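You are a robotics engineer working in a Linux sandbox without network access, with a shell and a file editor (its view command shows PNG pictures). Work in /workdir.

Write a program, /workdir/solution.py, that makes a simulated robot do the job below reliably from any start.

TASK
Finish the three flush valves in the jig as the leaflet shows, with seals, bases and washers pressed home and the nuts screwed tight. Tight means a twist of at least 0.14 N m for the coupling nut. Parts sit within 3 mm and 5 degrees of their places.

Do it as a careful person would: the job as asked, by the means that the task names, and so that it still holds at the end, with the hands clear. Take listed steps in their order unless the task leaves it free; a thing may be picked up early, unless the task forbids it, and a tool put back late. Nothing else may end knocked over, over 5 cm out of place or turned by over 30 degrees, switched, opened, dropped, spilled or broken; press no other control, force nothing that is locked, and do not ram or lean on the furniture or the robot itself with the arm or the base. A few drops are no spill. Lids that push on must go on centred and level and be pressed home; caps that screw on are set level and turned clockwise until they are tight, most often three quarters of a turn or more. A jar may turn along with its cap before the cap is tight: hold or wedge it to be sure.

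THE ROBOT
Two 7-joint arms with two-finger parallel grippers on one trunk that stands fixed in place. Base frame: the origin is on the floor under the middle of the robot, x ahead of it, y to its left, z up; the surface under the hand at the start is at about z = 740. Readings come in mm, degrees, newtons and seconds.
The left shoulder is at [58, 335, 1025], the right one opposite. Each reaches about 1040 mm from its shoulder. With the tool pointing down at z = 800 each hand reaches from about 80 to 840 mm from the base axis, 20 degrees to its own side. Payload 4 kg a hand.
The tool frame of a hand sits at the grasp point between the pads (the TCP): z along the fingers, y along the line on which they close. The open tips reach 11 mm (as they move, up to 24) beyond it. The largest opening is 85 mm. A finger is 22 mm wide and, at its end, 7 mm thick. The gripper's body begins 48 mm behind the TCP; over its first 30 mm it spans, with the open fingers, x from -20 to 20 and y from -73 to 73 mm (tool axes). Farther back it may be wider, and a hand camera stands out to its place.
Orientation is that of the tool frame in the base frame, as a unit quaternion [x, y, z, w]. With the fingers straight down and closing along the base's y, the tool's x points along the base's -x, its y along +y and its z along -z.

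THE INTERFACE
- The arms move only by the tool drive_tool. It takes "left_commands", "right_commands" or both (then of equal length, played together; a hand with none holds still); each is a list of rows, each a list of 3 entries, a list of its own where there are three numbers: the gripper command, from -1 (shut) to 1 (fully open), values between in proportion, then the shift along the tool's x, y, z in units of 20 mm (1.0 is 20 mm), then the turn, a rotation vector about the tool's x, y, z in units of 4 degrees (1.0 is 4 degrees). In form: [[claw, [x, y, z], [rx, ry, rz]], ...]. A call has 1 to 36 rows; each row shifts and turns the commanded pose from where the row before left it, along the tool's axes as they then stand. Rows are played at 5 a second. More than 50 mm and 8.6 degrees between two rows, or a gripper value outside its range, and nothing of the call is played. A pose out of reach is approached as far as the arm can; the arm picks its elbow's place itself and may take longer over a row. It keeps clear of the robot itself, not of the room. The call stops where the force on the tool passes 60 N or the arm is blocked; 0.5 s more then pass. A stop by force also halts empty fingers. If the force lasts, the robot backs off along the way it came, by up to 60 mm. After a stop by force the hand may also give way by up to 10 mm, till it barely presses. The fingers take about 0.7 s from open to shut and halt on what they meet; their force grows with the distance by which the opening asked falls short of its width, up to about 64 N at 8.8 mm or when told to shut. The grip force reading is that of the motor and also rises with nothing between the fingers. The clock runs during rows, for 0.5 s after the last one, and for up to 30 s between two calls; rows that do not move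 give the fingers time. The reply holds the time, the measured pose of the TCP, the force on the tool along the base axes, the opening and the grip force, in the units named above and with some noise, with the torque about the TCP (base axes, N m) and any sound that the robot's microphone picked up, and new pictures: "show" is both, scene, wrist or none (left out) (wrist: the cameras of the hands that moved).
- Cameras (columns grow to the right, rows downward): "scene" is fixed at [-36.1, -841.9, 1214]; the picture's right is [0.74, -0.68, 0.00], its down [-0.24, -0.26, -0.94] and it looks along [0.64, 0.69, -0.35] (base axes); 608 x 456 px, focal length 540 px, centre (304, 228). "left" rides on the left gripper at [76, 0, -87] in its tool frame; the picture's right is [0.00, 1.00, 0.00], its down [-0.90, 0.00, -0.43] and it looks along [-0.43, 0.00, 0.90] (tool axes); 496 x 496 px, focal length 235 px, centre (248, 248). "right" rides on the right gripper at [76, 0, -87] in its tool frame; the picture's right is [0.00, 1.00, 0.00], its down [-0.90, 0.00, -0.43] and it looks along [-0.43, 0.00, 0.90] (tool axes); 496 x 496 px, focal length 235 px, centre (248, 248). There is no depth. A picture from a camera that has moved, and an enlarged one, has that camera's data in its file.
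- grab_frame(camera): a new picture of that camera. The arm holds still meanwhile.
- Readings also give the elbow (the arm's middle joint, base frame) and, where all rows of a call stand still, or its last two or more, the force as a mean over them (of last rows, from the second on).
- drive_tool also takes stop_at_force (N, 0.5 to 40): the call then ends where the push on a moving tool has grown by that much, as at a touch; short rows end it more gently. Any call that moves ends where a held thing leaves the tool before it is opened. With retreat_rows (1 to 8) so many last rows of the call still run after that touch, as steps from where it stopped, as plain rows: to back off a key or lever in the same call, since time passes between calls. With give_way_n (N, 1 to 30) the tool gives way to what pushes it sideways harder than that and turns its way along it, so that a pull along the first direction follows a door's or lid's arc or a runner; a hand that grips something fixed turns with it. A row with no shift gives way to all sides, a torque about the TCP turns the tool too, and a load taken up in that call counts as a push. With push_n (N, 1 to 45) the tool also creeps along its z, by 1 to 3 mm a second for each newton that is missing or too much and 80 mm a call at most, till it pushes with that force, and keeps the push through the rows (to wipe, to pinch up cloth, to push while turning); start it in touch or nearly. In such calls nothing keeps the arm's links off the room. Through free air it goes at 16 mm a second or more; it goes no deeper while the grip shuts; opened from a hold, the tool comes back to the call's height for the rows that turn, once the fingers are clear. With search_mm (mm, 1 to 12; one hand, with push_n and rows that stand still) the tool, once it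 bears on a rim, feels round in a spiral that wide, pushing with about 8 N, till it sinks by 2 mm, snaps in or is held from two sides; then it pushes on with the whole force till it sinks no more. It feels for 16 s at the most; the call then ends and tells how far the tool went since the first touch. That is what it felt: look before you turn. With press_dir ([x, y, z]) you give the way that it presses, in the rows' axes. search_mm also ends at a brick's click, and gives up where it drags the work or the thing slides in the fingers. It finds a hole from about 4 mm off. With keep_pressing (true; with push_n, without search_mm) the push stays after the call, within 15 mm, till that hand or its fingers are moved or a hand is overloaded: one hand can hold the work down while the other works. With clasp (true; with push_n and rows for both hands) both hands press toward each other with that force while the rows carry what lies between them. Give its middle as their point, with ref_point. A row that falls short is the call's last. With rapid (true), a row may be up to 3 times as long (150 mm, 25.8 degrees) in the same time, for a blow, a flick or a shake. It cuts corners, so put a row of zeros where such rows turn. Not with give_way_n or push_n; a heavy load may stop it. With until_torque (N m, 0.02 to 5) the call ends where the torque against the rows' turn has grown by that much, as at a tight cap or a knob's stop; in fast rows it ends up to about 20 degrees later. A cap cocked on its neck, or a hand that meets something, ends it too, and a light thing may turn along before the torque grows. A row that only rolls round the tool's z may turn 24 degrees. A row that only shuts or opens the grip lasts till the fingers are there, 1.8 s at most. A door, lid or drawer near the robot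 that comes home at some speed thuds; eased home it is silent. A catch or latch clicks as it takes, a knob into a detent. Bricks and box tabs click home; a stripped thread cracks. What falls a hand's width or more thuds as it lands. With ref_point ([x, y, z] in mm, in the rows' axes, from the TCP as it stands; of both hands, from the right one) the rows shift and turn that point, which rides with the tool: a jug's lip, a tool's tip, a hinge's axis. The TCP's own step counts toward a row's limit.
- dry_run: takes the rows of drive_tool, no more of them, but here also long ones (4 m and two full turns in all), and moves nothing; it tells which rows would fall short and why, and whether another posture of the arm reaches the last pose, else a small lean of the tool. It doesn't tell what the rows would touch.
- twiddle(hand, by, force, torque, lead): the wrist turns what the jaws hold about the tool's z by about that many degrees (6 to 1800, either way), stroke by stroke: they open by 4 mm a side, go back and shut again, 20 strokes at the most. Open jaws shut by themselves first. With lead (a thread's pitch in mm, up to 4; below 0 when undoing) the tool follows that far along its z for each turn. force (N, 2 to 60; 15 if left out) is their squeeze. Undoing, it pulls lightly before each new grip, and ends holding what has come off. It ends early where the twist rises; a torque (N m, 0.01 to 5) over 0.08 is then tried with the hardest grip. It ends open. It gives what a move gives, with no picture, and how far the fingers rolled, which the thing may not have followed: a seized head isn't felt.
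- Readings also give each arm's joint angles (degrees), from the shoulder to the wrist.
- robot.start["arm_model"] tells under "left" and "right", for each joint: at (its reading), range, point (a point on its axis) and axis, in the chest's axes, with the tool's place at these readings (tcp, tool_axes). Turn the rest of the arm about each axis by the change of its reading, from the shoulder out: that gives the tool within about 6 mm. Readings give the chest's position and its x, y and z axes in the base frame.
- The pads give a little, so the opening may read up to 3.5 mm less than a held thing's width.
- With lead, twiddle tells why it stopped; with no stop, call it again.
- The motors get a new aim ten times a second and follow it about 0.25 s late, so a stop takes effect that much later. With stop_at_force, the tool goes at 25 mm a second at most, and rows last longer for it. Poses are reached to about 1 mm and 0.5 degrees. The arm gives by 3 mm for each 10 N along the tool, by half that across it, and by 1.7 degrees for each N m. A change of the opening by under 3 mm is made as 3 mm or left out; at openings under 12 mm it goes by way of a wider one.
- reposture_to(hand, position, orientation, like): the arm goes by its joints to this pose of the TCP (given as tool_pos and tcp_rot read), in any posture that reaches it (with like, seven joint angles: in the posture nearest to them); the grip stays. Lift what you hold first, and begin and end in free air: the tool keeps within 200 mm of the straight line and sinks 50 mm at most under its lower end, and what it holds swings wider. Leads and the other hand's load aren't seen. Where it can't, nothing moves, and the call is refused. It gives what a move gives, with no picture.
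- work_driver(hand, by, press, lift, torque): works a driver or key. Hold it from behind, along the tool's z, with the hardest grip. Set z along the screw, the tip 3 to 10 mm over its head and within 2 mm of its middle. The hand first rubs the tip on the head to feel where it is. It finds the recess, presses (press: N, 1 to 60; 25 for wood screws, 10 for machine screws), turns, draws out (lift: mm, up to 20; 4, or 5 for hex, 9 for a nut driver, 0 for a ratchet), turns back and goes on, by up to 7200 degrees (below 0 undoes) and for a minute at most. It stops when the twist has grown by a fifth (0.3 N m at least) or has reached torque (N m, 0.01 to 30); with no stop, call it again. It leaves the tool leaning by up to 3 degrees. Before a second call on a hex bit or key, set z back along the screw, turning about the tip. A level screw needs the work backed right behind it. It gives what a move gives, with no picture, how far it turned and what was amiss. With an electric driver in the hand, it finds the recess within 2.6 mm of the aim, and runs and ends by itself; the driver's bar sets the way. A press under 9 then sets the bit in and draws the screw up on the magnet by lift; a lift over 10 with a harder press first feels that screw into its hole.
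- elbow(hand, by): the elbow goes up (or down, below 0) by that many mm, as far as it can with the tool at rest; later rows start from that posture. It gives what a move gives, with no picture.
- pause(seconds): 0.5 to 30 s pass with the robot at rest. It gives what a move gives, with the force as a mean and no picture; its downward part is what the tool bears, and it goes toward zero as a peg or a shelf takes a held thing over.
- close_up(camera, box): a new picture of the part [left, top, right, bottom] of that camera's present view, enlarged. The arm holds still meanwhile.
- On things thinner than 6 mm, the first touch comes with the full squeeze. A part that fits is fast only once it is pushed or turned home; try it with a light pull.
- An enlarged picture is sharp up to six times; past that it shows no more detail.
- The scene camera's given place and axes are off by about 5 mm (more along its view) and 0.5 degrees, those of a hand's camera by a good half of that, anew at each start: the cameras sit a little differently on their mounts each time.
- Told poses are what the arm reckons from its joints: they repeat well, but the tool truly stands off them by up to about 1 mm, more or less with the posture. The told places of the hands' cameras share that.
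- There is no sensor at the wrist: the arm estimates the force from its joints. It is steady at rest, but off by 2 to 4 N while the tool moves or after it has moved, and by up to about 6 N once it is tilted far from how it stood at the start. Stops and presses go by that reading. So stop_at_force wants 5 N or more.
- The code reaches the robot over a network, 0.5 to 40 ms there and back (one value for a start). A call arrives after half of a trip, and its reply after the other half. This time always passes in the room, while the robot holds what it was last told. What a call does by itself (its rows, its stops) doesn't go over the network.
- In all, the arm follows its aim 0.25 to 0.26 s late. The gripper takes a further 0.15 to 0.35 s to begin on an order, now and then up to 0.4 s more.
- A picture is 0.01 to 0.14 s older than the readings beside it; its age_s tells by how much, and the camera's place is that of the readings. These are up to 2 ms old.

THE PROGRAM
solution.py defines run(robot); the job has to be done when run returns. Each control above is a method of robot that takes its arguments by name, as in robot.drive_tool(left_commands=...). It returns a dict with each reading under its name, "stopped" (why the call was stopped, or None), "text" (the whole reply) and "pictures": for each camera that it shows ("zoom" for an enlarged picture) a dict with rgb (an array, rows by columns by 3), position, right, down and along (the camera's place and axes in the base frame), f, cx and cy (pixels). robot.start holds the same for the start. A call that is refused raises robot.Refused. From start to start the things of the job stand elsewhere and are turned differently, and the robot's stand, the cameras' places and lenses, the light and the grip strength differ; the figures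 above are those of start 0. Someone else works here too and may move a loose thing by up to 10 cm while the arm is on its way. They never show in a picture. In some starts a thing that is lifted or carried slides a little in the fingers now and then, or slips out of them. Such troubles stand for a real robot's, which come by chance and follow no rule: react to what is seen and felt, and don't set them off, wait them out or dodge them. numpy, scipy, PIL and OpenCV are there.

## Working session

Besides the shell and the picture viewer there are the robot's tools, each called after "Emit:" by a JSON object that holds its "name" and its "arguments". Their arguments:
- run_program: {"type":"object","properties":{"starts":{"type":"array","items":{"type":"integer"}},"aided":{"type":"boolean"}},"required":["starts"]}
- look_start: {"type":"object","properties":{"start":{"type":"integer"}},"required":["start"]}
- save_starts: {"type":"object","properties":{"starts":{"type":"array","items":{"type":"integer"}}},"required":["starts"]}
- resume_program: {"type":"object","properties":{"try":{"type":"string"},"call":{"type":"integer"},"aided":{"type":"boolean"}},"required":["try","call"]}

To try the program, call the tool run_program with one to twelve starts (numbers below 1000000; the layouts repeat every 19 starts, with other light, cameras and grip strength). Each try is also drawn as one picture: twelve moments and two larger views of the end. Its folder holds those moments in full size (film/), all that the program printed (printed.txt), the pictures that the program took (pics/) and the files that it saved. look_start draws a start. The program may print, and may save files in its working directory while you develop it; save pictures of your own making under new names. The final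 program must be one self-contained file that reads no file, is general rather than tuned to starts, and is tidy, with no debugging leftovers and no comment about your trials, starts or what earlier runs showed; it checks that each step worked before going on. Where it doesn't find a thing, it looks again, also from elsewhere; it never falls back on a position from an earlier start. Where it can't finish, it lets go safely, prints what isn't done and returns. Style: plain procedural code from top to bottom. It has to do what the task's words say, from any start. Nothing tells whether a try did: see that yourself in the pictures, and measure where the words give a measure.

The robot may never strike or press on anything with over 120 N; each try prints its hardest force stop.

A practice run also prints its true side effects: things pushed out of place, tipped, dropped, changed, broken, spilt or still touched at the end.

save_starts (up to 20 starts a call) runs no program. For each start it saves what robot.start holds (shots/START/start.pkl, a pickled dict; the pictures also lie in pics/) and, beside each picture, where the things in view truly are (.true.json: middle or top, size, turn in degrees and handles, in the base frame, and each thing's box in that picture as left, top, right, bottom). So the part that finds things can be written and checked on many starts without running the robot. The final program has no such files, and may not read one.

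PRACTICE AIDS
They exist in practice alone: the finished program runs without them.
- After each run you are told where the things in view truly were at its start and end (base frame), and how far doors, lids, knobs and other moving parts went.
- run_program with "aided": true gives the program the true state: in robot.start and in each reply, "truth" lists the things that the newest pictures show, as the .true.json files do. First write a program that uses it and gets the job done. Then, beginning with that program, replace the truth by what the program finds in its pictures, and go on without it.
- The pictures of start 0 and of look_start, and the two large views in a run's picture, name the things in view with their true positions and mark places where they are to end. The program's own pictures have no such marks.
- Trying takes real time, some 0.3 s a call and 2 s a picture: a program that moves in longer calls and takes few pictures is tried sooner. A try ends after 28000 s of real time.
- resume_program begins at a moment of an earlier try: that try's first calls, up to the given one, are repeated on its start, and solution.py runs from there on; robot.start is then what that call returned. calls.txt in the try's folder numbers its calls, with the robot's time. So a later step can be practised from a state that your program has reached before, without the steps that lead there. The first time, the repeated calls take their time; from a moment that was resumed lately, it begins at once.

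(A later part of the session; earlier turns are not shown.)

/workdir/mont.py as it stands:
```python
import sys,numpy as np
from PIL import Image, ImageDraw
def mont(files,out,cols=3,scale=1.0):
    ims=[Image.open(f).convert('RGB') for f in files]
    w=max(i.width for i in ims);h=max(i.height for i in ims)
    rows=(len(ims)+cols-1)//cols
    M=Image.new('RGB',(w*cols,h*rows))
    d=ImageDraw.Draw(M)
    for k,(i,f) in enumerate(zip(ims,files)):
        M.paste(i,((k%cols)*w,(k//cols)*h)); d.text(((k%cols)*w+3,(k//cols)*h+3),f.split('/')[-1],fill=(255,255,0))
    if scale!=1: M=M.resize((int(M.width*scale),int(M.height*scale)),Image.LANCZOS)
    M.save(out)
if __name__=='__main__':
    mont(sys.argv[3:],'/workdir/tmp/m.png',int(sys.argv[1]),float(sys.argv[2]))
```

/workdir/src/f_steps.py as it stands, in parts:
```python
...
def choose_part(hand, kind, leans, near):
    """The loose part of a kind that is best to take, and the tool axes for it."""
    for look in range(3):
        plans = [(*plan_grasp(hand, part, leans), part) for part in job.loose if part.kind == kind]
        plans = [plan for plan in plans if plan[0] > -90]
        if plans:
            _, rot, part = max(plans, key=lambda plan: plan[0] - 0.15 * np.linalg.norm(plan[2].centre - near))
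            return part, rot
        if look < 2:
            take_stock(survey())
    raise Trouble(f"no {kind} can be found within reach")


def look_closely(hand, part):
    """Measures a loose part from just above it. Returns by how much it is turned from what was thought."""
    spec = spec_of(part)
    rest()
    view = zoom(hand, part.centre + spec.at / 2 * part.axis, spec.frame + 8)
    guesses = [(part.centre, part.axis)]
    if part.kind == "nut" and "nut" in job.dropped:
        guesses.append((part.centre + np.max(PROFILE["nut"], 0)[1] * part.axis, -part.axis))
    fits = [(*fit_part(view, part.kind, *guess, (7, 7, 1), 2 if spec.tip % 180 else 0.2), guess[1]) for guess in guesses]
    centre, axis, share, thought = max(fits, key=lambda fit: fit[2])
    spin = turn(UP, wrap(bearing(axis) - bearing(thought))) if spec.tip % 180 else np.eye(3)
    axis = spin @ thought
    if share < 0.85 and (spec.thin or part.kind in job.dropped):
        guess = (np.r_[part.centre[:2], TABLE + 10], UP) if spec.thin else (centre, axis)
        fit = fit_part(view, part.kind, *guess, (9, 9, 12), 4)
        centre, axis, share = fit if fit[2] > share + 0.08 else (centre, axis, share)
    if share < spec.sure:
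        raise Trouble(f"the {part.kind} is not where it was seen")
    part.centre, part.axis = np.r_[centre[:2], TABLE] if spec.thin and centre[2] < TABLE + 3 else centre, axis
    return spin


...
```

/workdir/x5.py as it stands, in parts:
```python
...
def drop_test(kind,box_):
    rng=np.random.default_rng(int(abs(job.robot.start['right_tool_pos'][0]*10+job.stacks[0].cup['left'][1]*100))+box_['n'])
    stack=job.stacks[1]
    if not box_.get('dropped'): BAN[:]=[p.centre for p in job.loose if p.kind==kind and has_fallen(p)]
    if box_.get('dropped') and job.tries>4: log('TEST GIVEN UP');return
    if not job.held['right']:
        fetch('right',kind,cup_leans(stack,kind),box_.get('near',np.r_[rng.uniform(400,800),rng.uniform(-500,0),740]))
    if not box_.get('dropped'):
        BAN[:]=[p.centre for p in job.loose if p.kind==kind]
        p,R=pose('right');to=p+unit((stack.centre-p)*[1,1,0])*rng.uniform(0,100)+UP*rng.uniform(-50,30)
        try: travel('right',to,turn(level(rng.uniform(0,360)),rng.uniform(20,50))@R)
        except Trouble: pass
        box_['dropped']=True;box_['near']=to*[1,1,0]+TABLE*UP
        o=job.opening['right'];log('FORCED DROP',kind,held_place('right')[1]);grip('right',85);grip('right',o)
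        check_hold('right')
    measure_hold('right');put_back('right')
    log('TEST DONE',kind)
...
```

Emit:
{"name": "run_program", "arguments": {"starts": [1,2,3,5,8,10,13,16,17,18]}}

```text
start 1: the program ran to its end; ended at 1189 s after 544 calls; force stops 0; side effects: none; picture: runs/050_start1/film.png
truly, at the start (base frame, mm): unsealed flush valve middle [449.0, 485.0, 776.0], turned -91.0 degrees; unsealed flush valve middle [461.0, 374.0, 776.0], turned -88.0 degrees; unsealed flush valve middle [473.0, 263.0, 776.0], turned -85.0 degrees; orange seal middle [279.0, -176.0, 761.0], turned -83.0 degrees; valve base middle [634.0, 9.0, 782.0], turned -26.0 degrees; rubber washer middle [369.0, -166.0, 759.0], turned -83.0 degrees; coupling nut middle [289.0, -40.0, 750.0], turned 162.0 degrees; orange seal middle [292.0, -284.0, 761.0], turned -83.0 degrees; valve base middle [682.0, -338.0, 782.0], turned 102.0 degrees; rubber washer middle [381.0, -273.0, 759.0], turned -83.0 degrees; coupling nut middle [579.0, -310.0, 750.0], turned -123.0 degrees; orange seal middle [304.0, -391.0, 761.0], turned -83.0 degrees; valve base middle [694.0, -191.0, 782.0], turned 158.0 degrees; rubber washer middle [394.0, -381.0, 759.0], turned -83.0 degrees; coupling nut middle [498.0, -433.0, 750.0], turned -76.0 degrees; unsealed valve stem middle [461.0, 262.0, 775.0], slid to -0.0 (shut 0.0, open -32.0)
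truly, at the end (base frame, mm): unsealed flush valve middle [500.0, 135.0, 909.0], turned 179.0 degrees; unsealed flush valve middle [500.0, 30.0, 909.0], turned -180.0 degrees; unsealed flush valve middle [500.0, -75.0, 909.0], turned 179.0 degrees; orange seal middle [279.0, -176.0, 761.0], turned -83.0 degrees; valve base middle [634.0, 9.0, 782.0], turned -26.0 degrees; rubber washer middle [369.0, -166.0, 759.0], turned -83.0 degrees; coupling nut middle [289.0, -40.0, 750.0], turned 162.0 degrees; orange seal middle [292.0, -284.0, 761.0], turned -83.0 degrees; valve base middle [683.0, -338.0, 782.0], turned -102.0 degrees; rubber washer middle [381.0, -273.0, 759.0], turned -83.0 degrees; coupling nut middle [579.0, -310.0, 750.0], turned -106.0 degrees; orange seal middle [304.0, -391.0, 761.0], turned -83.0 degrees; valve base middle [694.0, -191.0, 782.0], turned 158.0 degrees; rubber washer middle [394.0, -381.0, 759.0], turned -83.0 degrees; coupling nut middle [498.0, -433.0, 750.0], turned -76.0 degrees; unsealed valve stem middle [500.0, 135.0, 896.0], slid to -0.4 (shut 0.0, open -32.0)
truly, parts that move: unsealed valve stem slides from 0 (shut) to -32 (open) mm: -0 at the start, -32 to 0.1 on the way, -0.4 at the end
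steps done 12 real 1667 s

start 2: the program ran to its end; ended at 1510 s after 644 calls; force stops 0; side effects: none; picture: runs/050_start2/film.png
truly, at the start (base frame, mm): unsealed flush valve middle [549.0, 485.0, 776.0], turned -91.0 degrees; unsealed flush valve middle [561.0, 374.0, 776.0], turned -88.0 degrees; unsealed flush valve middle [573.0, 263.0, 776.0], turned -85.0 degrees; orange seal middle [397.0, -168.0, 761.0], turned -92.0 degrees; valve base middle [799.0, -305.0, 782.0], turned 17.0 degrees; rubber washer middle [486.0, -172.0, 759.0], turned -92.0 degrees; coupling nut middle [464.0, -61.0, 750.0], turned -73.0 degrees; orange seal middle [392.0, -276.0, 761.0], turned -92.0 degrees; valve base middle [861.0, -89.0, 782.0], turned -179.0 degrees; rubber washer middle [482.0, -280.0, 759.0], turned -92.0 degrees; coupling nut middle [587.0, -240.0, 750.0], turned 35.0 degrees; orange seal middle [388.0, -384.0, 761.0], turned -92.0 degrees; valve base middle [693.0, -483.0, 782.0], turned 68.0 degrees; rubber washer middle [477.0, -388.0, 759.0], turned -92.0 degrees; coupling nut middle [530.0, -527.0, 750.0], turned 65.0 degrees; seal board middle [437.0, -278.0, 752.0], turned -92.0 degrees
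truly, at the end (base frame, mm): unsealed flush valve middle [600.0, 135.0, 909.0], turned -179.0 degrees; unsealed flush valve middle [600.0, 30.0, 909.0], turned -179.0 degrees; unsealed flush valve middle [600.0, -75.0, 909.0], turned 179.0 degrees; orange seal middle [397.0, -168.0, 761.0], turned -92.0 degrees; valve base middle [939.0, -165.0, 775.0], turned 169.0 degrees; rubber washer middle [486.0, -172.0, 759.0], turned -92.0 degrees; coupling nut middle [464.0, -61.0, 750.0], turned -73.0 degrees; orange seal middle [392.0, -276.0, 761.0], turned -92.0 degrees; valve base middle [861.0, -89.0, 782.0], turned -179.0 degrees; rubber washer middle [482.0, -280.0, 759.0], turned -92.0 degrees; coupling nut middle [528.0, -529.0, 750.0], turned 111.0 degrees; orange seal middle [388.0, -384.0, 761.0], turned -92.0 degrees; valve base middle [806.0, -364.0, 774.0], turned -150.0 degrees; rubber washer middle [474.0, -387.0, 759.0], turned -92.0 degrees; coupling nut middle [695.0, -484.0, 750.0], turned -43.0 degrees; seal board middle [437.0, -278.0, 752.0], turned -92.0 degrees
truly, parts that move: unsealed valve stem slides from 0 (shut) to -32 (open) mm: -0 at the start, -32 to -0 on the way, -0.4 at the end
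steps done 12 real 2036 s

start 3: the program ran to its end; ended at 1234 s after 538 calls; force stops 1, the hardest at 64 N; side effects: none; picture: runs/050_start3/film.png
truly, at the start (base frame, mm): unsealed flush valve middle [449.0, 485.0, 776.0], turned -91.0 degrees; unsealed flush valve middle [461.0, 374.0, 776.0], turned -88.0 degrees; unsealed flush valve middle [473.0, 263.0, 776.0], turned -85.0 degrees; orange seal middle [296.0, -160.0, 761.0], turned -93.0 degrees; valve base middle [620.0, -61.0, 782.0], turned 29.0 degrees; rubber washer middle [386.0, -165.0, 759.0], turned -93.0 degrees; coupling nut middle [324.0, -16.0, 750.0], turned 51.0 degrees; orange seal middle [291.0, -268.0, 761.0], turned -93.0 degrees; valve base middle [620.0, -222.0, 782.0], turned 22.0 degrees; rubber washer middle [381.0, -272.0, 759.0], turned -93.0 degrees; coupling nut middle [509.0, -203.0, 750.0], turned 75.0 degrees; orange seal middle [285.0, -376.0, 761.0], turned -93.0 degrees; valve base middle [662.0, -362.0, 782.0], turned -34.0 degrees; rubber washer middle [375.0, -380.0, 759.0], turned -93.0 degrees; coupling nut middle [535.0, -400.0, 750.0], turned 104.0 degrees; seal board middle [336.0, -270.0, 752.0], turned -93.0 degrees
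truly, at the end (base frame, mm): unsealed flush valve middle [500.0, 135.0, 909.0], turned -180.0 degrees; unsealed flush valve middle [504.0, 29.0, 912.0], turned -179.0 degrees; unsealed flush valve middle [500.0, -75.0, 909.0], turned 179.0 degrees; orange seal middle [296.0, -160.0, 761.0], turned -93.0 degrees; valve base middle [620.0, -61.0, 782.0], turned 29.0 degrees; rubber washer middle [381.0, -164.0, 759.0], turned -92.0 degrees; coupling nut middle [336.0, -12.0, 750.0], turned 43.0 degrees; orange seal middle [291.0, -268.0, 761.0], turned -93.0 degrees; valve base middle [655.0, -361.0, 782.0], turned -124.0 degrees; rubber washer middle [381.0, -272.0, 759.0], turned -93.0 degrees; coupling nut middle [542.0, -246.0, 750.0], turned 70.0 degrees; orange seal middle [285.0, -376.0, 761.0], turned -93.0 degrees; valve base middle [565.0, -388.0, 782.0], turned -34.0 degrees; rubber washer middle [375.0, -380.0, 759.0], turned -93.0 degrees; coupling nut middle [532.0, -403.0, 750.0], turned 102.0 degrees; unsealed valve stem middle [500.0, 135.0, 897.0], slid to -0.3 (shut 0.0, open -32.0)
truly, parts that move: unsealed valve stem slides from 0 (shut) to -32 (open) mm: -0 at the start, -32 to -0 on the way, -0.3 at the end
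steps done 12 real 1716 s

start 5: the program ran to its end; ended at 1561 s after 675 calls; force stops 0; side effects: vj nut1 on the floor; picture: runs/050_start5/film.png
truly, at the start (base frame, mm): unsealed flush valve middle [449.0, 485.0, 776.0], turned -91.0 degrees; unsealed flush valve middle [461.0, 374.0, 776.0], turned -88.0 degrees; unsealed flush valve middle [473.0, 263.0, 776.0], turned -85.0 degrees; orange seal middle [348.0, -258.0, 761.0], turned -102.0 degrees; valve base middle [700.0, -365.0, 782.0], turned -56.0 degrees; rubber washer middle [436.0, -278.0, 759.0], turned -102.0 degrees; coupling nut middle [378.0, -98.0, 750.0], turned -163.0 degrees; orange seal middle [324.0, -364.0, 761.0], turned -102.0 degrees; valve base middle [687.0, -12.0, 782.0], turned -60.0 degrees; rubber washer middle [412.0, -383.0, 759.0], turned -102.0 degrees; coupling nut middle [700.0, -220.0, 750.0], turned -22.0 degrees; orange seal middle [301.0, -469.0, 761.0], turned -102.0 degrees; valve base middle [624.0, -548.0, 782.0], turned -39.0 degrees; rubber washer middle [389.0, -489.0, 759.0], turned -102.0 degrees; coupling nut middle [591.0, -310.0, 750.0], turned 20.0 degrees; seal board middle [368.0, -374.0, 752.0], turned -102.0 degrees
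truly, at the end (base frame, mm): unsealed flush valve middle [500.0, 135.0, 909.0], turned 180.0 degrees; unsealed flush valve middle [504.0, 30.0, 911.0], turned -175.0 degrees; unsealed flush valve middle [500.0, -75.0, 909.0], turned -180.0 degrees; orange seal middle [348.0, -258.0, 761.0], turned -102.0 degrees; valve base middle [703.0, -367.0, 782.0], turned -97.0 degrees; rubber washer middle [436.0, -278.0, 759.0], turned -102.0 degrees; coupling nut middle [231.0, 139.0, 10.0], turned -129.0 degrees; orange seal middle [324.0, -364.0, 761.0], turned -102.0 degrees; valve base middle [690.0, -12.0, 782.0], turned -150.0 degrees; rubber washer middle [412.0, -383.0, 759.0], turned -102.0 degrees; coupling nut middle [701.0, -221.0, 750.0], turned -176.0 degrees; orange seal middle [301.0, -469.0, 761.0], turned -102.0 degrees; valve base middle [624.0, -548.0, 782.0], turned -39.0 degrees; rubber washer middle [389.0, -489.0, 759.0], turned -102.0 degrees; coupling nut middle [591.0, -310.0, 750.0], turned 20.0 degrees; seal board middle [368.0, -374.0, 752.0], turned -102.0 degrees
truly, parts that move: unsealed valve stem slides from 0 (shut) to -32 (open) mm: -0 at the start, -32 to -0 on the way, -0.3 at the end
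steps done 12 real 2103 s

start 8: the program ran to its end; ended at 868 s after 398 calls; force stops 0; side effects: none; picture: runs/050_start8/film.png
truly, at the start (base frame, mm): unsealed flush valve middle [549.0, 435.0, 776.0], turned -91.0 degrees; unsealed flush valve middle [561.0, 324.0, 776.0], turned -88.0 degrees; unsealed flush valve middle [573.0, 213.0, 776.0], turned -85.0 degrees; orange seal middle [380.0, -160.0, 761.0], turned -86.0 degrees; valve base middle [775.0, -181.0, 782.0], turned 157.0 degrees; rubber washer middle [470.0, -153.0, 759.0], turned -86.0 degrees; orange seal middle [388.0, -268.0, 761.0], turned -86.0 degrees; valve base middle [727.0, -312.0, 782.0], turned -15.0 degrees; rubber washer middle [478.0, -261.0, 759.0], turned -86.0 degrees; coupling nut middle [629.0, -260.0, 750.0], turned 163.0 degrees; orange seal middle [396.0, -376.0, 761.0], turned -86.0 degrees; valve base middle [768.0, -438.0, 782.0], turned -86.0 degrees; rubber washer middle [486.0, -369.0, 759.0], turned -86.0 degrees; coupling nut middle [776.0, -578.0, 750.0], turned -153.0 degrees; seal board middle [433.0, -265.0, 752.0], turned -86.0 degrees; unsealed valve stem middle [561.0, 212.0, 775.0], slid to -0.0 (shut 0.0, open -32.0)
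truly, at the end (base frame, mm): unsealed flush valve middle [600.0, 85.0, 909.0], turned -179.0 degrees; unsealed flush valve middle [600.0, -20.0, 909.0], turned -180.0 degrees; unsealed flush valve middle [600.0, -125.0, 909.0], turned 178.0 degrees; orange seal middle [380.0, -160.0, 761.0], turned -86.0 degrees; valve base middle [775.0, -181.0, 782.0], turned 157.0 degrees; rubber washer middle [470.0, -153.0, 759.0], turned -86.0 degrees; coupling nut middle [766.0, -17.0, 750.0], turned -5.0 degrees; orange seal middle [388.0, -268.0, 761.0], turned -86.0 degrees; valve base middle [681.0, -305.0, 782.0], turned 11.0 degrees; rubber washer middle [478.0, -261.0, 759.0], turned -86.0 degrees; coupling nut middle [623.0, -248.0, 750.0], turned 174.0 degrees; orange seal middle [396.0, -376.0, 761.0], turned -86.0 degrees; valve base middle [768.0, -438.0, 782.0], turned -86.0 degrees; rubber washer middle [485.0, -369.0, 759.0], turned -86.0 degrees; coupling nut middle [776.0, -578.0, 750.0], turned -153.0 degrees; seal board middle [433.0, -265.0, 752.0], turned -86.0 degrees
truly, parts that move: unsealed valve stem slides from 0 (shut) to -32 (open) mm: -0 at the start, -32 to -0 on the way, -0.3 at the end
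steps done 12 real 1287 s

start 10: the program ran to its end; ended at 1469 s after 639 calls; force stops 1, the hardest at 78 N; side effects: none; picture: runs/050_start10/film.png
truly, at the start (base frame, mm): unsealed flush valve middle [449.0, 485.0, 776.0], turned -91.0 degrees; unsealed flush valve middle [461.0, 374.0, 776.0], turned -88.0 degrees; unsealed flush valve middle [473.0, 263.0, 776.0], turned -85.0 degrees; orange seal middle [296.0, -207.0, 761.0], turned -92.0 degrees; valve base middle [687.0, -24.0, 782.0], turned -68.0 degrees; rubber washer middle [386.0, -211.0, 759.0], turned -92.0 degrees; coupling nut middle [382.0, -21.0, 750.0], turned 62.0 degrees; orange seal middle [292.0, -315.0, 761.0], turned -92.0 degrees; valve base middle [526.0, -255.0, 782.0], turned -79.0 degrees; rubber washer middle [382.0, -319.0, 759.0], turned -92.0 degrees; coupling nut middle [781.0, -362.0, 750.0], turned 53.0 degrees; orange seal middle [288.0, -423.0, 761.0], turned -92.0 degrees; valve base middle [547.0, -432.0, 782.0], turned -65.0 degrees; rubber washer middle [378.0, -426.0, 759.0], turned -92.0 degrees; coupling nut middle [626.0, -188.0, 750.0], turned -113.0 degrees; unsealed valve stem middle [461.0, 262.0, 775.0], slid to -0.0 (shut 0.0, open -32.0)
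truly, at the end (base frame, mm): unsealed flush valve middle [500.0, 135.0, 909.0], turned 180.0 degrees; unsealed flush valve middle [500.0, 30.0, 909.0], turned -180.0 degrees; unsealed flush valve middle [498.0, -72.0, 911.0], turned 172.0 degrees; orange seal middle [296.0, -207.0, 761.0], turned -92.0 degrees; valve base middle [688.0, -25.0, 782.0], turned -137.0 degrees; rubber washer middle [386.0, -211.0, 759.0], turned -92.0 degrees; coupling nut middle [382.0, -21.0, 750.0], turned 62.0 degrees; orange seal middle [292.0, -315.0, 761.0], turned -92.0 degrees; valve base middle [434.0, -289.0, 782.0], turned -55.0 degrees; rubber washer middle [382.0, -319.0, 759.0], turned -92.0 degrees; coupling nut middle [781.0, -362.0, 750.0], turned 53.0 degrees; orange seal middle [288.0, -423.0, 761.0], turned -92.0 degrees; valve base middle [547.0, -432.0, 782.0], turned -65.0 degrees; rubber washer middle [378.0, -426.0, 759.0], turned -92.0 degrees; coupling nut middle [566.0, -175.0, 750.0], turned 76.0 degrees; unsealed valve stem middle [499.0, 135.0, 896.0], slid to -0.4 (shut 0.0, open -32.0)
truly, parts that move: unsealed valve stem slides from 0 (shut) to -32 (open) mm: -0 at the start, -32 to 0.1 on the way, -0.4 at the end
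steps done 12 real 2015 s

start 13: the program ran to its end; ended at 1285 s after 573 calls; force stops 1, the hardest at 111 N; side effects: vj base2 on the floor; picture: runs/050_start13/film.png
truly, at the start (base frame, mm): unsealed flush valve middle [549.0, 485.0, 776.0], turned -91.0 degrees; unsealed flush valve middle [561.0, 374.0, 776.0], turned -88.0 degrees; unsealed flush valve middle [573.0, 263.0, 776.0], turned -85.0 degrees; orange seal middle [389.0, -222.0, 761.0], turned -89.0 degrees; valve base middle [598.0, -215.0, 782.0], turned -87.0 degrees; rubber washer middle [479.0, -220.0, 759.0], turned -89.0 degrees; coupling nut middle [773.0, 20.0, 750.0], turned -81.0 degrees; orange seal middle [391.0, -330.0, 761.0], turned -89.0 degrees; valve base middle [420.0, -68.0, 782.0], turned 65.0 degrees; rubber washer middle [481.0, -328.0, 759.0], turned -89.0 degrees; coupling nut middle [612.0, -352.0, 750.0], turned -85.0 degrees; orange seal middle [393.0, -438.0, 761.0], turned -89.0 degrees; valve base middle [720.0, -392.0, 782.0], turned 138.0 degrees; rubber washer middle [483.0, -436.0, 759.0], turned -89.0 degrees; coupling nut middle [602.0, -487.0, 750.0], turned 104.0 degrees; seal board middle [436.0, -329.0, 752.0], turned -89.0 degrees
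truly, at the end (base frame, mm): unsealed flush valve middle [600.0, 135.0, 909.0], turned -178.0 degrees; unsealed flush valve middle [595.0, 30.0, 910.0], turned -179.0 degrees; unsealed flush valve middle [598.0, -75.0, 910.0], turned -179.0 degrees; orange seal middle [389.0, -222.0, 761.0], turned -89.0 degrees; valve base middle [598.0, -215.0, 782.0], turned 3.0 degrees; rubber washer middle [479.0, -220.0, 759.0], turned -89.0 degrees; coupling nut middle [748.0, 10.0, 750.0], turned -77.0 degrees; orange seal middle [391.0, -330.0, 761.0], turned -89.0 degrees; valve base middle [249.0, -777.0, 35.0], turned 104.0 degrees; rubber washer middle [481.0, -328.0, 759.0], turned -89.0 degrees; coupling nut middle [476.0, -626.0, 769.0], turned -112.0 degrees; orange seal middle [393.0, -438.0, 761.0], turned -89.0 degrees; valve base middle [720.0, -392.0, 782.0], turned 138.0 degrees; rubber washer middle [483.0, -436.0, 759.0], turned -89.0 degrees; coupling nut middle [602.0, -487.0, 750.0], turned 104.0 degrees; seal board middle [436.0, -329.0, 752.0], turned -89.0 degrees
truly, parts that move: unsealed valve stem slides from 0 (shut) to -32 (open) mm: -0 at the start, -32 to 2.6 on the way, -0.4 at the end
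steps done 12 real 1830 s

start 16: the program ran to its end; ended at 1457 s after 625 calls; force stops 0; side effects: none; picture: runs/050_start16/film.png
truly, at the start (base frame, mm): unsealed flush valve middle [599.0, 485.0, 776.0], turned -91.0 degrees; unsealed flush valve middle [611.0, 374.0, 776.0], turned -88.0 degrees; unsealed flush valve middle [623.0, 263.0, 776.0], turned -85.0 degrees; orange seal middle [434.0, -217.0, 761.0], turned -89.0 degrees; valve base middle [685.0, -253.0, 782.0], turned 117.0 degrees; rubber washer middle [524.0, -215.0, 759.0], turned -89.0 degrees; coupling nut middle [457.0, -69.0, 750.0], turned -179.0 degrees; orange seal middle [436.0, -325.0, 761.0], turned -89.0 degrees; valve base middle [820.0, -273.0, 782.0], turned 102.0 degrees; rubber washer middle [526.0, -323.0, 759.0], turned -89.0 degrees; coupling nut middle [553.0, 29.0, 750.0], turned -22.0 degrees; orange seal middle [438.0, -433.0, 761.0], turned -89.0 degrees; valve base middle [739.0, -542.0, 782.0], turned -141.0 degrees; rubber washer middle [528.0, -431.0, 759.0], turned -89.0 degrees; coupling nut middle [720.0, -400.0, 750.0], turned -114.0 degrees; seal board middle [481.0, -324.0, 752.0], turned -89.0 degrees
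truly, at the end (base frame, mm): unsealed flush valve middle [650.0, 135.0, 909.0], turned -179.0 degrees; unsealed flush valve middle [650.0, 30.0, 909.0], turned -179.0 degrees; unsealed flush valve middle [650.0, -75.0, 910.0], turned -179.0 degrees; orange seal middle [434.0, -217.0, 761.0], turned -89.0 degrees; valve base middle [687.0, -327.0, 782.0], turned 91.0 degrees; rubber washer middle [524.0, -215.0, 759.0], turned -89.0 degrees; coupling nut middle [458.0, -69.0, 750.0], turned -122.0 degrees; orange seal middle [436.0, -325.0, 761.0], turned -89.0 degrees; valve base middle [820.0, -273.0, 782.0], turned 102.0 degrees; rubber washer middle [523.0, -322.0, 759.0], turned -90.0 degrees; coupling nut middle [553.0, 29.0, 750.0], turned -22.0 degrees; orange seal middle [438.0, -433.0, 761.0], turned -89.0 degrees; valve base middle [739.0, -542.0, 782.0], turned -141.0 degrees; rubber washer middle [528.0, -431.0, 759.0], turned -89.0 degrees; seal board middle [481.0, -324.0, 752.0], turned -89.0 degrees; unsealed valve stem middle [650.0, 135.0, 897.0], slid to -0.3 (shut 0.0, open -32.0)
truly, parts that move: unsealed valve stem slides from 0 (shut) to -32 (open) mm: -0 at the start, -32 to -0 on the way, -0.3 at the end
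steps done 12 real 2037 s

start 17: the program ran to its end; ended at 1550 s after 657 calls; force stops 0; side effects: none; picture: runs/050_start17/film.png
truly, at the start (base frame, mm): unsealed flush valve middle [499.0, 485.0, 776.0], turned -91.0 degrees; unsealed flush valve middle [511.0, 374.0, 776.0], turned -88.0 degrees; unsealed flush valve middle [523.0, 263.0, 776.0], turned -85.0 degrees; orange seal middle [340.0, -226.0, 761.0], turned -92.0 degrees; valve base middle [733.0, -143.0, 782.0], turned -108.0 degrees; rubber washer middle [430.0, -229.0, 759.0], turned -92.0 degrees; coupling nut middle [564.0, -207.0, 750.0], turned 37.0 degrees; orange seal middle [336.0, -334.0, 761.0], turned -92.0 degrees; valve base middle [761.0, -334.0, 782.0], turned -163.0 degrees; rubber washer middle [426.0, -337.0, 759.0], turned -92.0 degrees; coupling nut middle [411.0, -35.0, 750.0], turned 174.0 degrees; orange seal middle [332.0, -442.0, 761.0], turned -92.0 degrees; valve base middle [602.0, -342.0, 782.0], turned 80.0 degrees; rubber washer middle [422.0, -445.0, 759.0], turned -92.0 degrees; coupling nut middle [803.0, -470.0, 750.0], turned 99.0 degrees; unsealed valve stem middle [511.0, 262.0, 775.0], slid to -0.0 (shut 0.0, open -32.0)
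truly, at the end (base frame, mm): unsealed flush valve middle [550.0, 135.0, 909.0], turned 180.0 degrees; unsealed flush valve middle [550.0, 30.0, 909.0], turned -180.0 degrees; unsealed flush valve middle [550.0, -75.0, 909.0], turned 180.0 degrees; orange seal middle [340.0, -226.0, 761.0], turned -92.0 degrees; valve base middle [901.0, 20.0, 775.0], turned 44.0 degrees; rubber washer middle [430.0, -229.0, 759.0], turned -92.0 degrees; coupling nut middle [583.0, -177.0, 750.0], turned 46.0 degrees; orange seal middle [336.0, -334.0, 761.0], turned -92.0 degrees; valve base middle [761.0, -334.0, 782.0], turned -163.0 degrees; rubber washer middle [426.0, -337.0, 759.0], turned -92.0 degrees; coupling nut middle [411.0, -35.0, 750.0], turned 174.0 degrees; orange seal middle [332.0, -442.0, 761.0], turned -92.0 degrees; valve base middle [735.0, -143.0, 782.0], turned -71.0 degrees; rubber washer middle [422.0, -445.0, 759.0], turned -92.0 degrees; coupling nut middle [882.0, -413.0, 750.0], turned 143.0 degrees; seal board middle [381.0, -335.0, 752.0], turned -92.0 degrees
truly, parts that move: unsealed valve stem slides from 0 (shut) to -32 (open) mm: -0 at the start, -32 to 0.1 on the way, -0.3 at the end
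steps done 12 real 2084 s

start 18: the program ran to its end; ended at 845 s after 397 calls; force stops 0; side effects: none; picture: runs/050_start18/film.png
truly, at the start (base frame, mm): unsealed flush valve middle [499.0, 485.0, 776.0], turned -91.0 degrees; unsealed flush valve middle [511.0, 374.0, 776.0], turned -88.0 degrees; unsealed flush valve middle [523.0, 263.0, 776.0], turned -85.0 degrees; orange seal middle [334.0, -172.0, 761.0], turned -91.0 degrees; valve base middle [787.0, -239.0, 782.0], turned -108.0 degrees; rubber washer middle [424.0, -174.0, 759.0], turned -91.0 degrees; coupling nut middle [719.0, -16.0, 750.0], turned -47.0 degrees; orange seal middle [332.0, -280.0, 761.0], turned -91.0 degrees; valve base middle [600.0, -309.0, 782.0], turned -71.0 degrees; rubber washer middle [422.0, -282.0, 759.0], turned -91.0 degrees; coupling nut middle [682.0, -164.0, 750.0], turned 20.0 degrees; orange seal middle [330.0, -388.0, 761.0], turned -91.0 degrees; valve base middle [735.0, -371.0, 782.0], turned -134.0 degrees; rubber washer middle [420.0, -390.0, 759.0], turned -91.0 degrees; coupling nut middle [467.0, -520.0, 750.0], turned 92.0 degrees; seal board middle [377.0, -281.0, 752.0], turned -91.0 degrees
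truly, at the end (base frame, mm): unsealed flush valve middle [550.0, 135.0, 909.0], turned -179.0 degrees; unsealed flush valve middle [550.0, 30.0, 909.0], turned -180.0 degrees; unsealed flush valve middle [550.0, -75.0, 909.0], turned -179.0 degrees; orange seal middle [334.0, -172.0, 761.0], turned -91.0 degrees; valve base middle [742.0, -115.0, 782.0], turned -101.0 degrees; rubber washer middle [424.0, -174.0, 759.0], turned -91.0 degrees; coupling nut middle [719.0, -16.0, 750.0], turned -47.0 degrees; orange seal middle [332.0, -280.0, 761.0], turned -91.0 degrees; valve base middle [498.0, -251.0, 782.0], turned -70.0 degrees; rubber washer middle [422.0, -282.0, 759.0], turned -91.0 degrees; coupling nut middle [661.0, -150.0, 750.0], turned 27.0 degrees; orange seal middle [330.0, -388.0, 761.0], turned -91.0 degrees; valve base middle [735.0, -371.0, 782.0], turned -134.0 degrees; rubber washer middle [420.0, -390.0, 759.0], turned -91.0 degrees; coupling nut middle [467.0, -520.0, 750.0], turned 92.0 degrees; unsealed valve stem middle [550.0, 135.0, 896.0], slid to -0.4 (shut 0.0, open -32.0)
truly, parts that move: unsealed valve stem slides from 0 (shut) to -32 (open) mm: -0 at the start, -32 to 0.1 on the way, -0.4 at the end
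steps done 12 real 1205 s
```

```bash
cd /workdir && for s in 1 2 3 5 8 10 13 16 17 18; do echo "--- $s"; grep -E "FORCED|TROUBLE|TEST|PICKED|leant|stopped" runs/050_start$s/log.txt | sed -E 's/\|[0-9]+\]/]/' | awk '/FORCED/{f=1} f' | grep -v "no longer\|: touch" | sed -E 's/TROUBLE //; s/FORCED DROP/DROP/; s/\.[0-9]* +/ /g; s/\.[0-9]*\]/]/; s/ +/ /g; s/can be found within reach/found/; s/is not where it was seen/not there/' | cut -c1-110 | tr '\n' ';' | cut -c1-1700; echo; done
```

```text
--- 1
[157] DROP base [ 659 -338 867];[195] PICKED base [ 620 -475 787] tip 108 to -130;[219] PICKED base [ 682 -337 739] tip 0 to 0;[226] TEST DONE base;[242] PICKED nut [ 579 -310 739] tip 0 to 0;[244] DROP nut [ 565 -233 850];[286] PICKED nut [ 546 -303 759] tip 180 to 0;[306] PICKED nut [ 577 -304 769] tip 90 to -100;[312] >> drive_tool stopped in row 7 (right hand): the force on the tool changed by as much as was asked; the ;[328] PICKED nut [ 579 -310 739] tip 0 to 0;[335] TEST DONE nut;[350] PICKED base [ 683 -337 739] tip 0 to 0;[351] DROP base [ 651 -293 821];[390] PICKED base [ 659 -407 787] tip 108 to -37;[410] PICKED base [ 701 -317 787] tip 108 to -122;[433] PICKED base [ 683 -337 739] tip 0 to 0;[440] TEST DONE base;[454] PICKED nut [ 579 -310 739] tip 0 to 0;[455] DROP nut [ 559 -274 838];[495] PICKED nut [ 474 -226 760] tip 180 to 0;[513] PICKED nut [ 569 -305 769] tip 90 to -100;[534] PICKED nut [ 579 -310 739] tip 0 to 0;[541] TEST DONE nut;

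--- 2
[163] DROP base [ 708 -444 835];[198] PICKED base [ 815 -281 740] tip 0 to 0;[204] TEST DONE base;[220] PICKED nut [ 530 -528 740 ] tip 0 to 0;[221] DROP nut [ 538 -450 877];[262] PICKED nut [ 579 -386 760] tip 180 to 0;[286] PICKED nut [ 525 -521 769] tip 90 to -120;[307] PICKED nut [ 695 -486 740] tip 0 to 0;[314] TEST DONE nut;[328] PICKED base [ 816 -281 740] tip 0 to 0;[329] DROP base [ 814 -209 836];[391] no base found ;[430] no base found ;[471] no base found ;[509] no base found ;[509] TEST GIVEN UP;[525] PICKED nut [ 588 -240 739] tip 0 to 0;[528] DROP nut [ 592 -159 807 ];[589] PICKED nut [ 619 -165 759] tip 180 to 0;[613] PICKED nut [ 537 -528 769] tip 90 to -120;[635] PICKED nut [ 530 -530 739] tip 0 to 0;[642] TEST DONE nut;

--- 3
[158] DROP base [ 619 -305 813];[207] the base not there ;[251] the base not there ;[276] the base not there ;[319] no base found ;[319] TEST GIVEN UP;[334] PICKED nut [ 508 -203 739] tip 0 to 0;[335] >> reposture_to stopped (right hand): the force on the tool passed its limit at 64 N (the readings are f;[335] DROP nut [ 510 -202 833];[373] PICKED nut [ 542 -247 739] tip 0 to 0;[380] TEST DONE nut;[395] PICKED base [ 619 -220 739] tip 0 to 0;[396] DROP base [ 576 -199 858];[437] PICKED base [ 461 -151 787] tip 108 to -77;[443] >> drive_tool stopped in row 7 (right hand): the force on the tool changed by as much as was asked; the ;[461] PICKED base [ 654 -362 739] tip 0 to 0;[468] TEST DONE base;[484] PICKED nut [323 -16 739] tip 0 to 0;[486] DROP nut [359 -10 832];[526] PICKED nut [334 -13 739] tip 0 to 0;[533] TEST DONE nut;

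--- 5
[157] DROP base [ 677 -299 852];[195] PICKED base [ 583 -470 822] tip 180 to 147;[217] PICKED base [ 706 -369 788] tip 108 to 159;[239] PICKED base [ 704 -367 740] tip 0 to 0;[246] TEST DONE base;[263] PICKED nut [379 -97 739] tip 0 to 0;[265] DROP nut [452 -43 877];[331] no nut found ;[372] no nut found ;[410] no nut found ;[449] no nut found ;[449] TEST GIVEN UP;[464] PICKED base [688 -12 740] tip 0 to 0;[465] DROP base [633 26 861];[505] PICKED base [678 144 788] tip 108 to -102;[527] PICKED base [691 -12 740] tip 0 to 0;[534] TEST DONE base;[548] PICKED nut [ 701 -220 740] tip 0 to 0;[550] DROP nut [ 687 -192 813];[611] PICKED nut [ 816 -207 760] tip 180 to 0;[640] PICKED nut [384 -94 768] tip 90 to -80;[663] PICKED nut [ 702 -220 740] tip 0 to 0;[668] >> drive_tool stopped in row 7 (right hand): the force on the tool changed by as much as was asked; the ;[670] TEST DONE nut;

--- 8
[165] DROP base [ 687 -200 845];[201] PICKED base [ 730 -363 739] tip 0 to 0;[207] TEST DONE base;[214] the nut not there ;[227] PICKED nut [ 581 -329 739] tip 0 to 0;[229] DROP nut [ 577 -313 880];[266] PICKED nut [ 543 -348 744 ] tip 8 to 3;[272] TEST DONE nut;[287] PICKED base [ 729 -363 739] tip 0 to 0;[290] DROP base [ 683 -298 845];[330] PICKED base [ 681 -305 740] tip 0 to 0;[336] TEST DONE base;[351] PICKED nut [ 543 -348 744 ] tip 9 to 6;[352] DROP nut [ 566 -264 843];[388] PICKED nut [ 624 -247 739] tip 0 to 0;[395] TEST DONE nut;

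--- 10
[163] DROP base [ 484 -244 878];[246] no base found ;[273] the base not there ;[315] no base found ;[378] no base found ;[378] TEST GIVEN UP;[394] PICKED nut [ 625 -188 739] tip 0 to 0;[395] >> reposture_to the right wrist leant on something, up to 67 N | hardest press of base, trunk or arm so ;[395] DROP nut [ 620 -231 818];[437] PICKED nut [ 598 -168 759] tip 180 to 0;[458] PICKED nut [ 624 -184 768] tip 90 to -80;[479] PICKED nut [ 624 -189 739] tip 0 to 0;[486] TEST DONE nut;[502] PICKED base [686 -25 739] tip 0 to 0;[502] DROP base [686 -24 849];[542] PICKED base [ 843 -213 787] tip 108 to 130;[566] PICKED base [686 -25 739] tip 0 to 0;[573] TEST DONE base;[589] PICKED nut [ 624 -190 739] tip 0 to 0;[590] >> reposture_to hardest press of base, trunk or arm so far: 66 N | stopped (right hand): the force on th;[590] DROP nut [ 590 -153 831];[629] PICKED nut [ 564 -176 739] tip 0 to 0;[636] TEST DONE nut;

--- 13
[158] DROP base [425 -74 850];[221] no base found ;[259] no base found ;[298] no base found ;[339] no base found ;[339] TEST GIVEN UP;[352] PICKED nut [772 19 739] tip 0 to 0;[353] >> reposture_to stopped (right hand): the force on the tool passed its limit at 111 N (the readings are ;[353] DROP nut [737 -3 801];[390] PICKED nut [748 8 739] tip 0 to 0;[397] TEST DONE nut;[414] PICKED base [ 598 -216 739] tip 0 to 0;[417] DROP base [ 611 -169 886];[455] PICKED base [ 707 -153 787 ] tip 108 to 4;[478] PICKED base [439 -97 786] tip 108 to 107;[484] >> drive_tool stopped in row 7 (right hand): the force on the tool changed by as much as was asked; the ;[501] PICKED base [ 599 -216 739] tip 0 to 0;[508] TEST DONE base;[524] PICKED nut [ 612 -352 739] tip 0 to 0;[526] DROP nut [ 608 -244 864];[563] PICKED nut [748 8 739] tip 0 to 0;[570] TEST DONE nut;

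--- 16
[165] DROP base [ 643 -275 811];[202] PICKED base [ 520 -581 787 ] tip 108 to 85;[225] PICKED base [ 665 -322 739] tip 0 to 0;[232] TEST DONE base;[247] PICKED nut [ 720 -400 739] tip 0 to 0;[249] DROP nut [ 721 -316 883];[311] no nut found ;[352] no nut found ;[390] no nut found ;[429] no nut found ;[429] TEST GIVEN UP;[444] PICKED base [ 661 -321 739] tip 0 to 0;[446] DROP base [ 696 -325 845];[483] PICKED base [ 688 -327 739] tip 0 to 0;[489] TEST DONE base;[504] PICKED nut [457 -70 739] tip 0 to 0;[505] DROP nut [521 -55 879 ];[567] PICKED nut [439 26 759] tip 180 to 0;[593] PICKED nut [448 -75 768] tip 90 to -40;[613] PICKED nut [459 -70 739] tip 0 to 0;[620] TEST DONE nut;

--- 17
[164] DROP base [729 -99 876];[227] no base found ;[265] no base found ;[304] no base found ;[345] no base found ;[345] TEST GIVEN UP;[359] PICKED nut [ 803 -469 737] tip 0 to 0;[361] DROP nut [ 803 -457 860];[430] the nut cannot be taken as it lies ;[454] the nut cannot be taken as it lies ;[480] the nut cannot be taken as it lies ;[507] the nut cannot be taken as it lies ;[507] TEST GIVEN UP;[523] PICKED base [ 603 -341 739] tip 0 to 0;[524] DROP base [ 554 -255 837];[561] PICKED base [ 501 -357 785] tip 109 to -76;[583] PICKED base [ 734 -143 738] tip 0 to 0;[589] TEST DONE base;[604] PICKED nut [ 564 -205 738] tip 0 to 0;[606] DROP nut [ 576 -177 832];[647] PICKED nut [ 583 -177 738] tip 0 to 0;[654] TEST DONE nut;

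--- 18
[168] DROP base [ 736 -123 844];[203] PICKED base [ 740 -112 739] tip 0 to 0;[210] TEST DONE base;[224] PICKED nut [ 656 -177 739] tip 0 to 0;[226] DROP nut [ 637 -178 805];[263] PICKED nut [ 615 -217 739] tip 0 to 0;[270] TEST DONE nut;[286] PICKED base [ 598 -308 739] tip 0 to 0;[288] DROP base [ 554 -245 887];[327] PICKED base [ 496 -250 739] tip 0 to 0;[334] TEST DONE base;[349] PICKED nut [ 622 -215 739] tip 0 to 0;[352] DROP nut [ 622 -161 814];[387] PICKED nut [ 659 -149 739] tip 0 to 0;[394] TEST DONE nut;
```

```bash
cd /workdir && for x in "3 170 320" "10 180 380" "2 340 395" "17 170 230"; do set -- $x; echo "-- $1"; awk -F'[][|]' -v a=$2 -v b=$3 '$2>=a&&$2<=b' runs/050_start$1/log.txt | grep -E "stock|plan base|\] fit base|TROUB" | sed -E 's/ [nsw]\([^)]*\)//g' | cut -c1-150 | head -16; done
```

```text
-- 3
[180|362] stock b(619,-60) b(619,-221)
[200|411] stock b(619,-62) b(588,-348 tip 108 to -118) b(619,-221)
[200|411]   plan base 1 -54 hd -114 ln -39 [ 661.5 -362.6  739.7] [0. 0. 1.] hd 60 ln 68
[203|430] stock b(619,-221) b(589,-354 tip 108 to -125) b(619,-62)
[203|430]   plan base 1 -74 hd 62 ln 1 [ 676.3 -337.   786.6] [-0.5 -0.8 -0.3] hd 60 ln 0
[207|445] fit base [ 587.4 -356.   779.9] moved [-1.5 -2.1  0.3] axis [-31.9 -44.3] share 0.28 o22 
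[207|445] fit base [ 583.2 -363.7  783.7] moved [-4.1 -7.7  3.8] axis [-32.  -44.2] share 0.30 o23 
[207|445] TROUBLE the base is not where it was seen 
[207|445]   plan base 1 -74 hd 62 ln 1 [ 676.3 -337.   786.6] [-0.5 -0.8 -0.3] hd 60 ln 0
[210|451] stock b(619,-221) b(619,-62)
[230|491] stock b(619,-60) b(620,-221) b(619,-48 tip 180 to -106)
[248|536] stock b(619,-60) b(619,-221) b(593,-349 tip 108 to -126)
[248|536]   plan base 2 -57 hd -121 ln -39 [ 661.5 -362.6  739.7] [ 0. -0.  1.] hd 60 ln 68
[251|558] fit base [ 592.2 -341.9  784.8] moved [-0.7  7.2  0.3] axis [-32.2 -44.4] share 0.22 o24 
[251|558] fit base [ 594.1 -344.8  791. ] moved [ 1.9 -2.9  6.2] axis [-31.8 -44.6] share 0.32 o25 
[251|558] TROUBLE the base is not where it was seen 
-- 10
[185|361] stock b(686,-24) b(544,-434)
[205|411] stock b(544,-433) b(686,-27) b(466,-286 tip 108 to -169)
[205|411]   plan base 2 -67 hd -173 ln -0 [ 510.2 -229.7  786.4] [ 0.5 -0.8 -0.3] hd -60 ln -0
[208|431] stock b(545,-433) b(686,-27)
[228|470] stock b(686,-27) b(543,-434)
[246|515] stock b(686,-24) b(544,-434) b(685,-20 tip 180 to -48)
[246|515] TROUBLE no base can be found within reach 
[266|562] stock b(544,-434) b(686,-27) b(466,-289 tip 108 to -171)
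[266|562]   plan base 2 -66 hd -176 ln -0 [ 510.2 -229.7  786.4] [ 0.5 -0.8 -0.3] hd -60 ln -0
[269|586] stock b(465,-287 tip 108 to -168) b(544,-434) b(686,-27)
[269|586]   plan base 0 -68 hd 7 ln 0 [ 510.2 -229.7  786.4] [ 0.5 -0.8 -0.3] hd 120 ln 0
[273|602] fit base [ 458.  -288.9  785.2] moved [-7.2 -2.  -0.9] axis [-53.6 -10.8] share 0.23 o23 
[273|602] fit base [ 457.9 -285.5  792.3] moved [-0.2  3.4  7. ] axis [-53.6 -10.4] share 0.23 o24 
[273|602] TROUBLE the base is not where it was seen 
[273|602]   plan base 0 -68 hd 7 ln 0 [ 510.2 -229.7  786.4] [ 0.5 -0.8 -0.3] hd 120 ln 0
[277|618] stock b(545,-431) b(686,-27)
-- 2
[353|735] stock b(828,-397 tip 108 to 124) b(861,-90) b(925,-203 tip 108 to 69)
[353|735]   plan base 2 -200 hd 180 ln 0
[371|788] stock b(828,-398 tip 108 to 124) b(861,-90) b(925,-202 tip 108 to 68)
[371|788]   plan base 2 -200 hd 180 ln 0
[391|846] stock b(828,-397 tip 108 to 124) b(861,-90) b(925,-202 tip 108 to 68)
[391|846]   plan base 2 -200 hd 180 ln 0
[391|846] TROUBLE no base can be found within reach 
[391|846]   plan base 2 -200 hd 180 ln 0
-- 17
[186|357] stock b(760,-334) b(602,-343) b(876,52 tip 108 to -51)
[186|357]   plan base 2 -200 hd 180 ln 0
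[206|407] stock b(761,-335) b(876,48 tip 108 to -50) b(603,-343)
[206|407]   plan base 1 -200 hd 180 ln 0
[227|458] stock b(602,-342) b(760,-334) b(876,52 tip 108 to -52)
[227|458]   plan base 2 -200 hd 180 ln 0
[227|458] TROUBLE no base can be found within reach 
[227|458]   plan base 2 -200 hd 180 ln 0
```

```bash
cd /workdir && python3 mont.py 4 0.5 runs/050_start3/o022* runs/050_start3/o024* runs/050_start10/o023* runs/050_start17/o02[5-6]* | tail -1; ls runs/050_start10/pics | tail -3
```

```text
680_zoom.png
688_zoom.json
688_zoom.png
```

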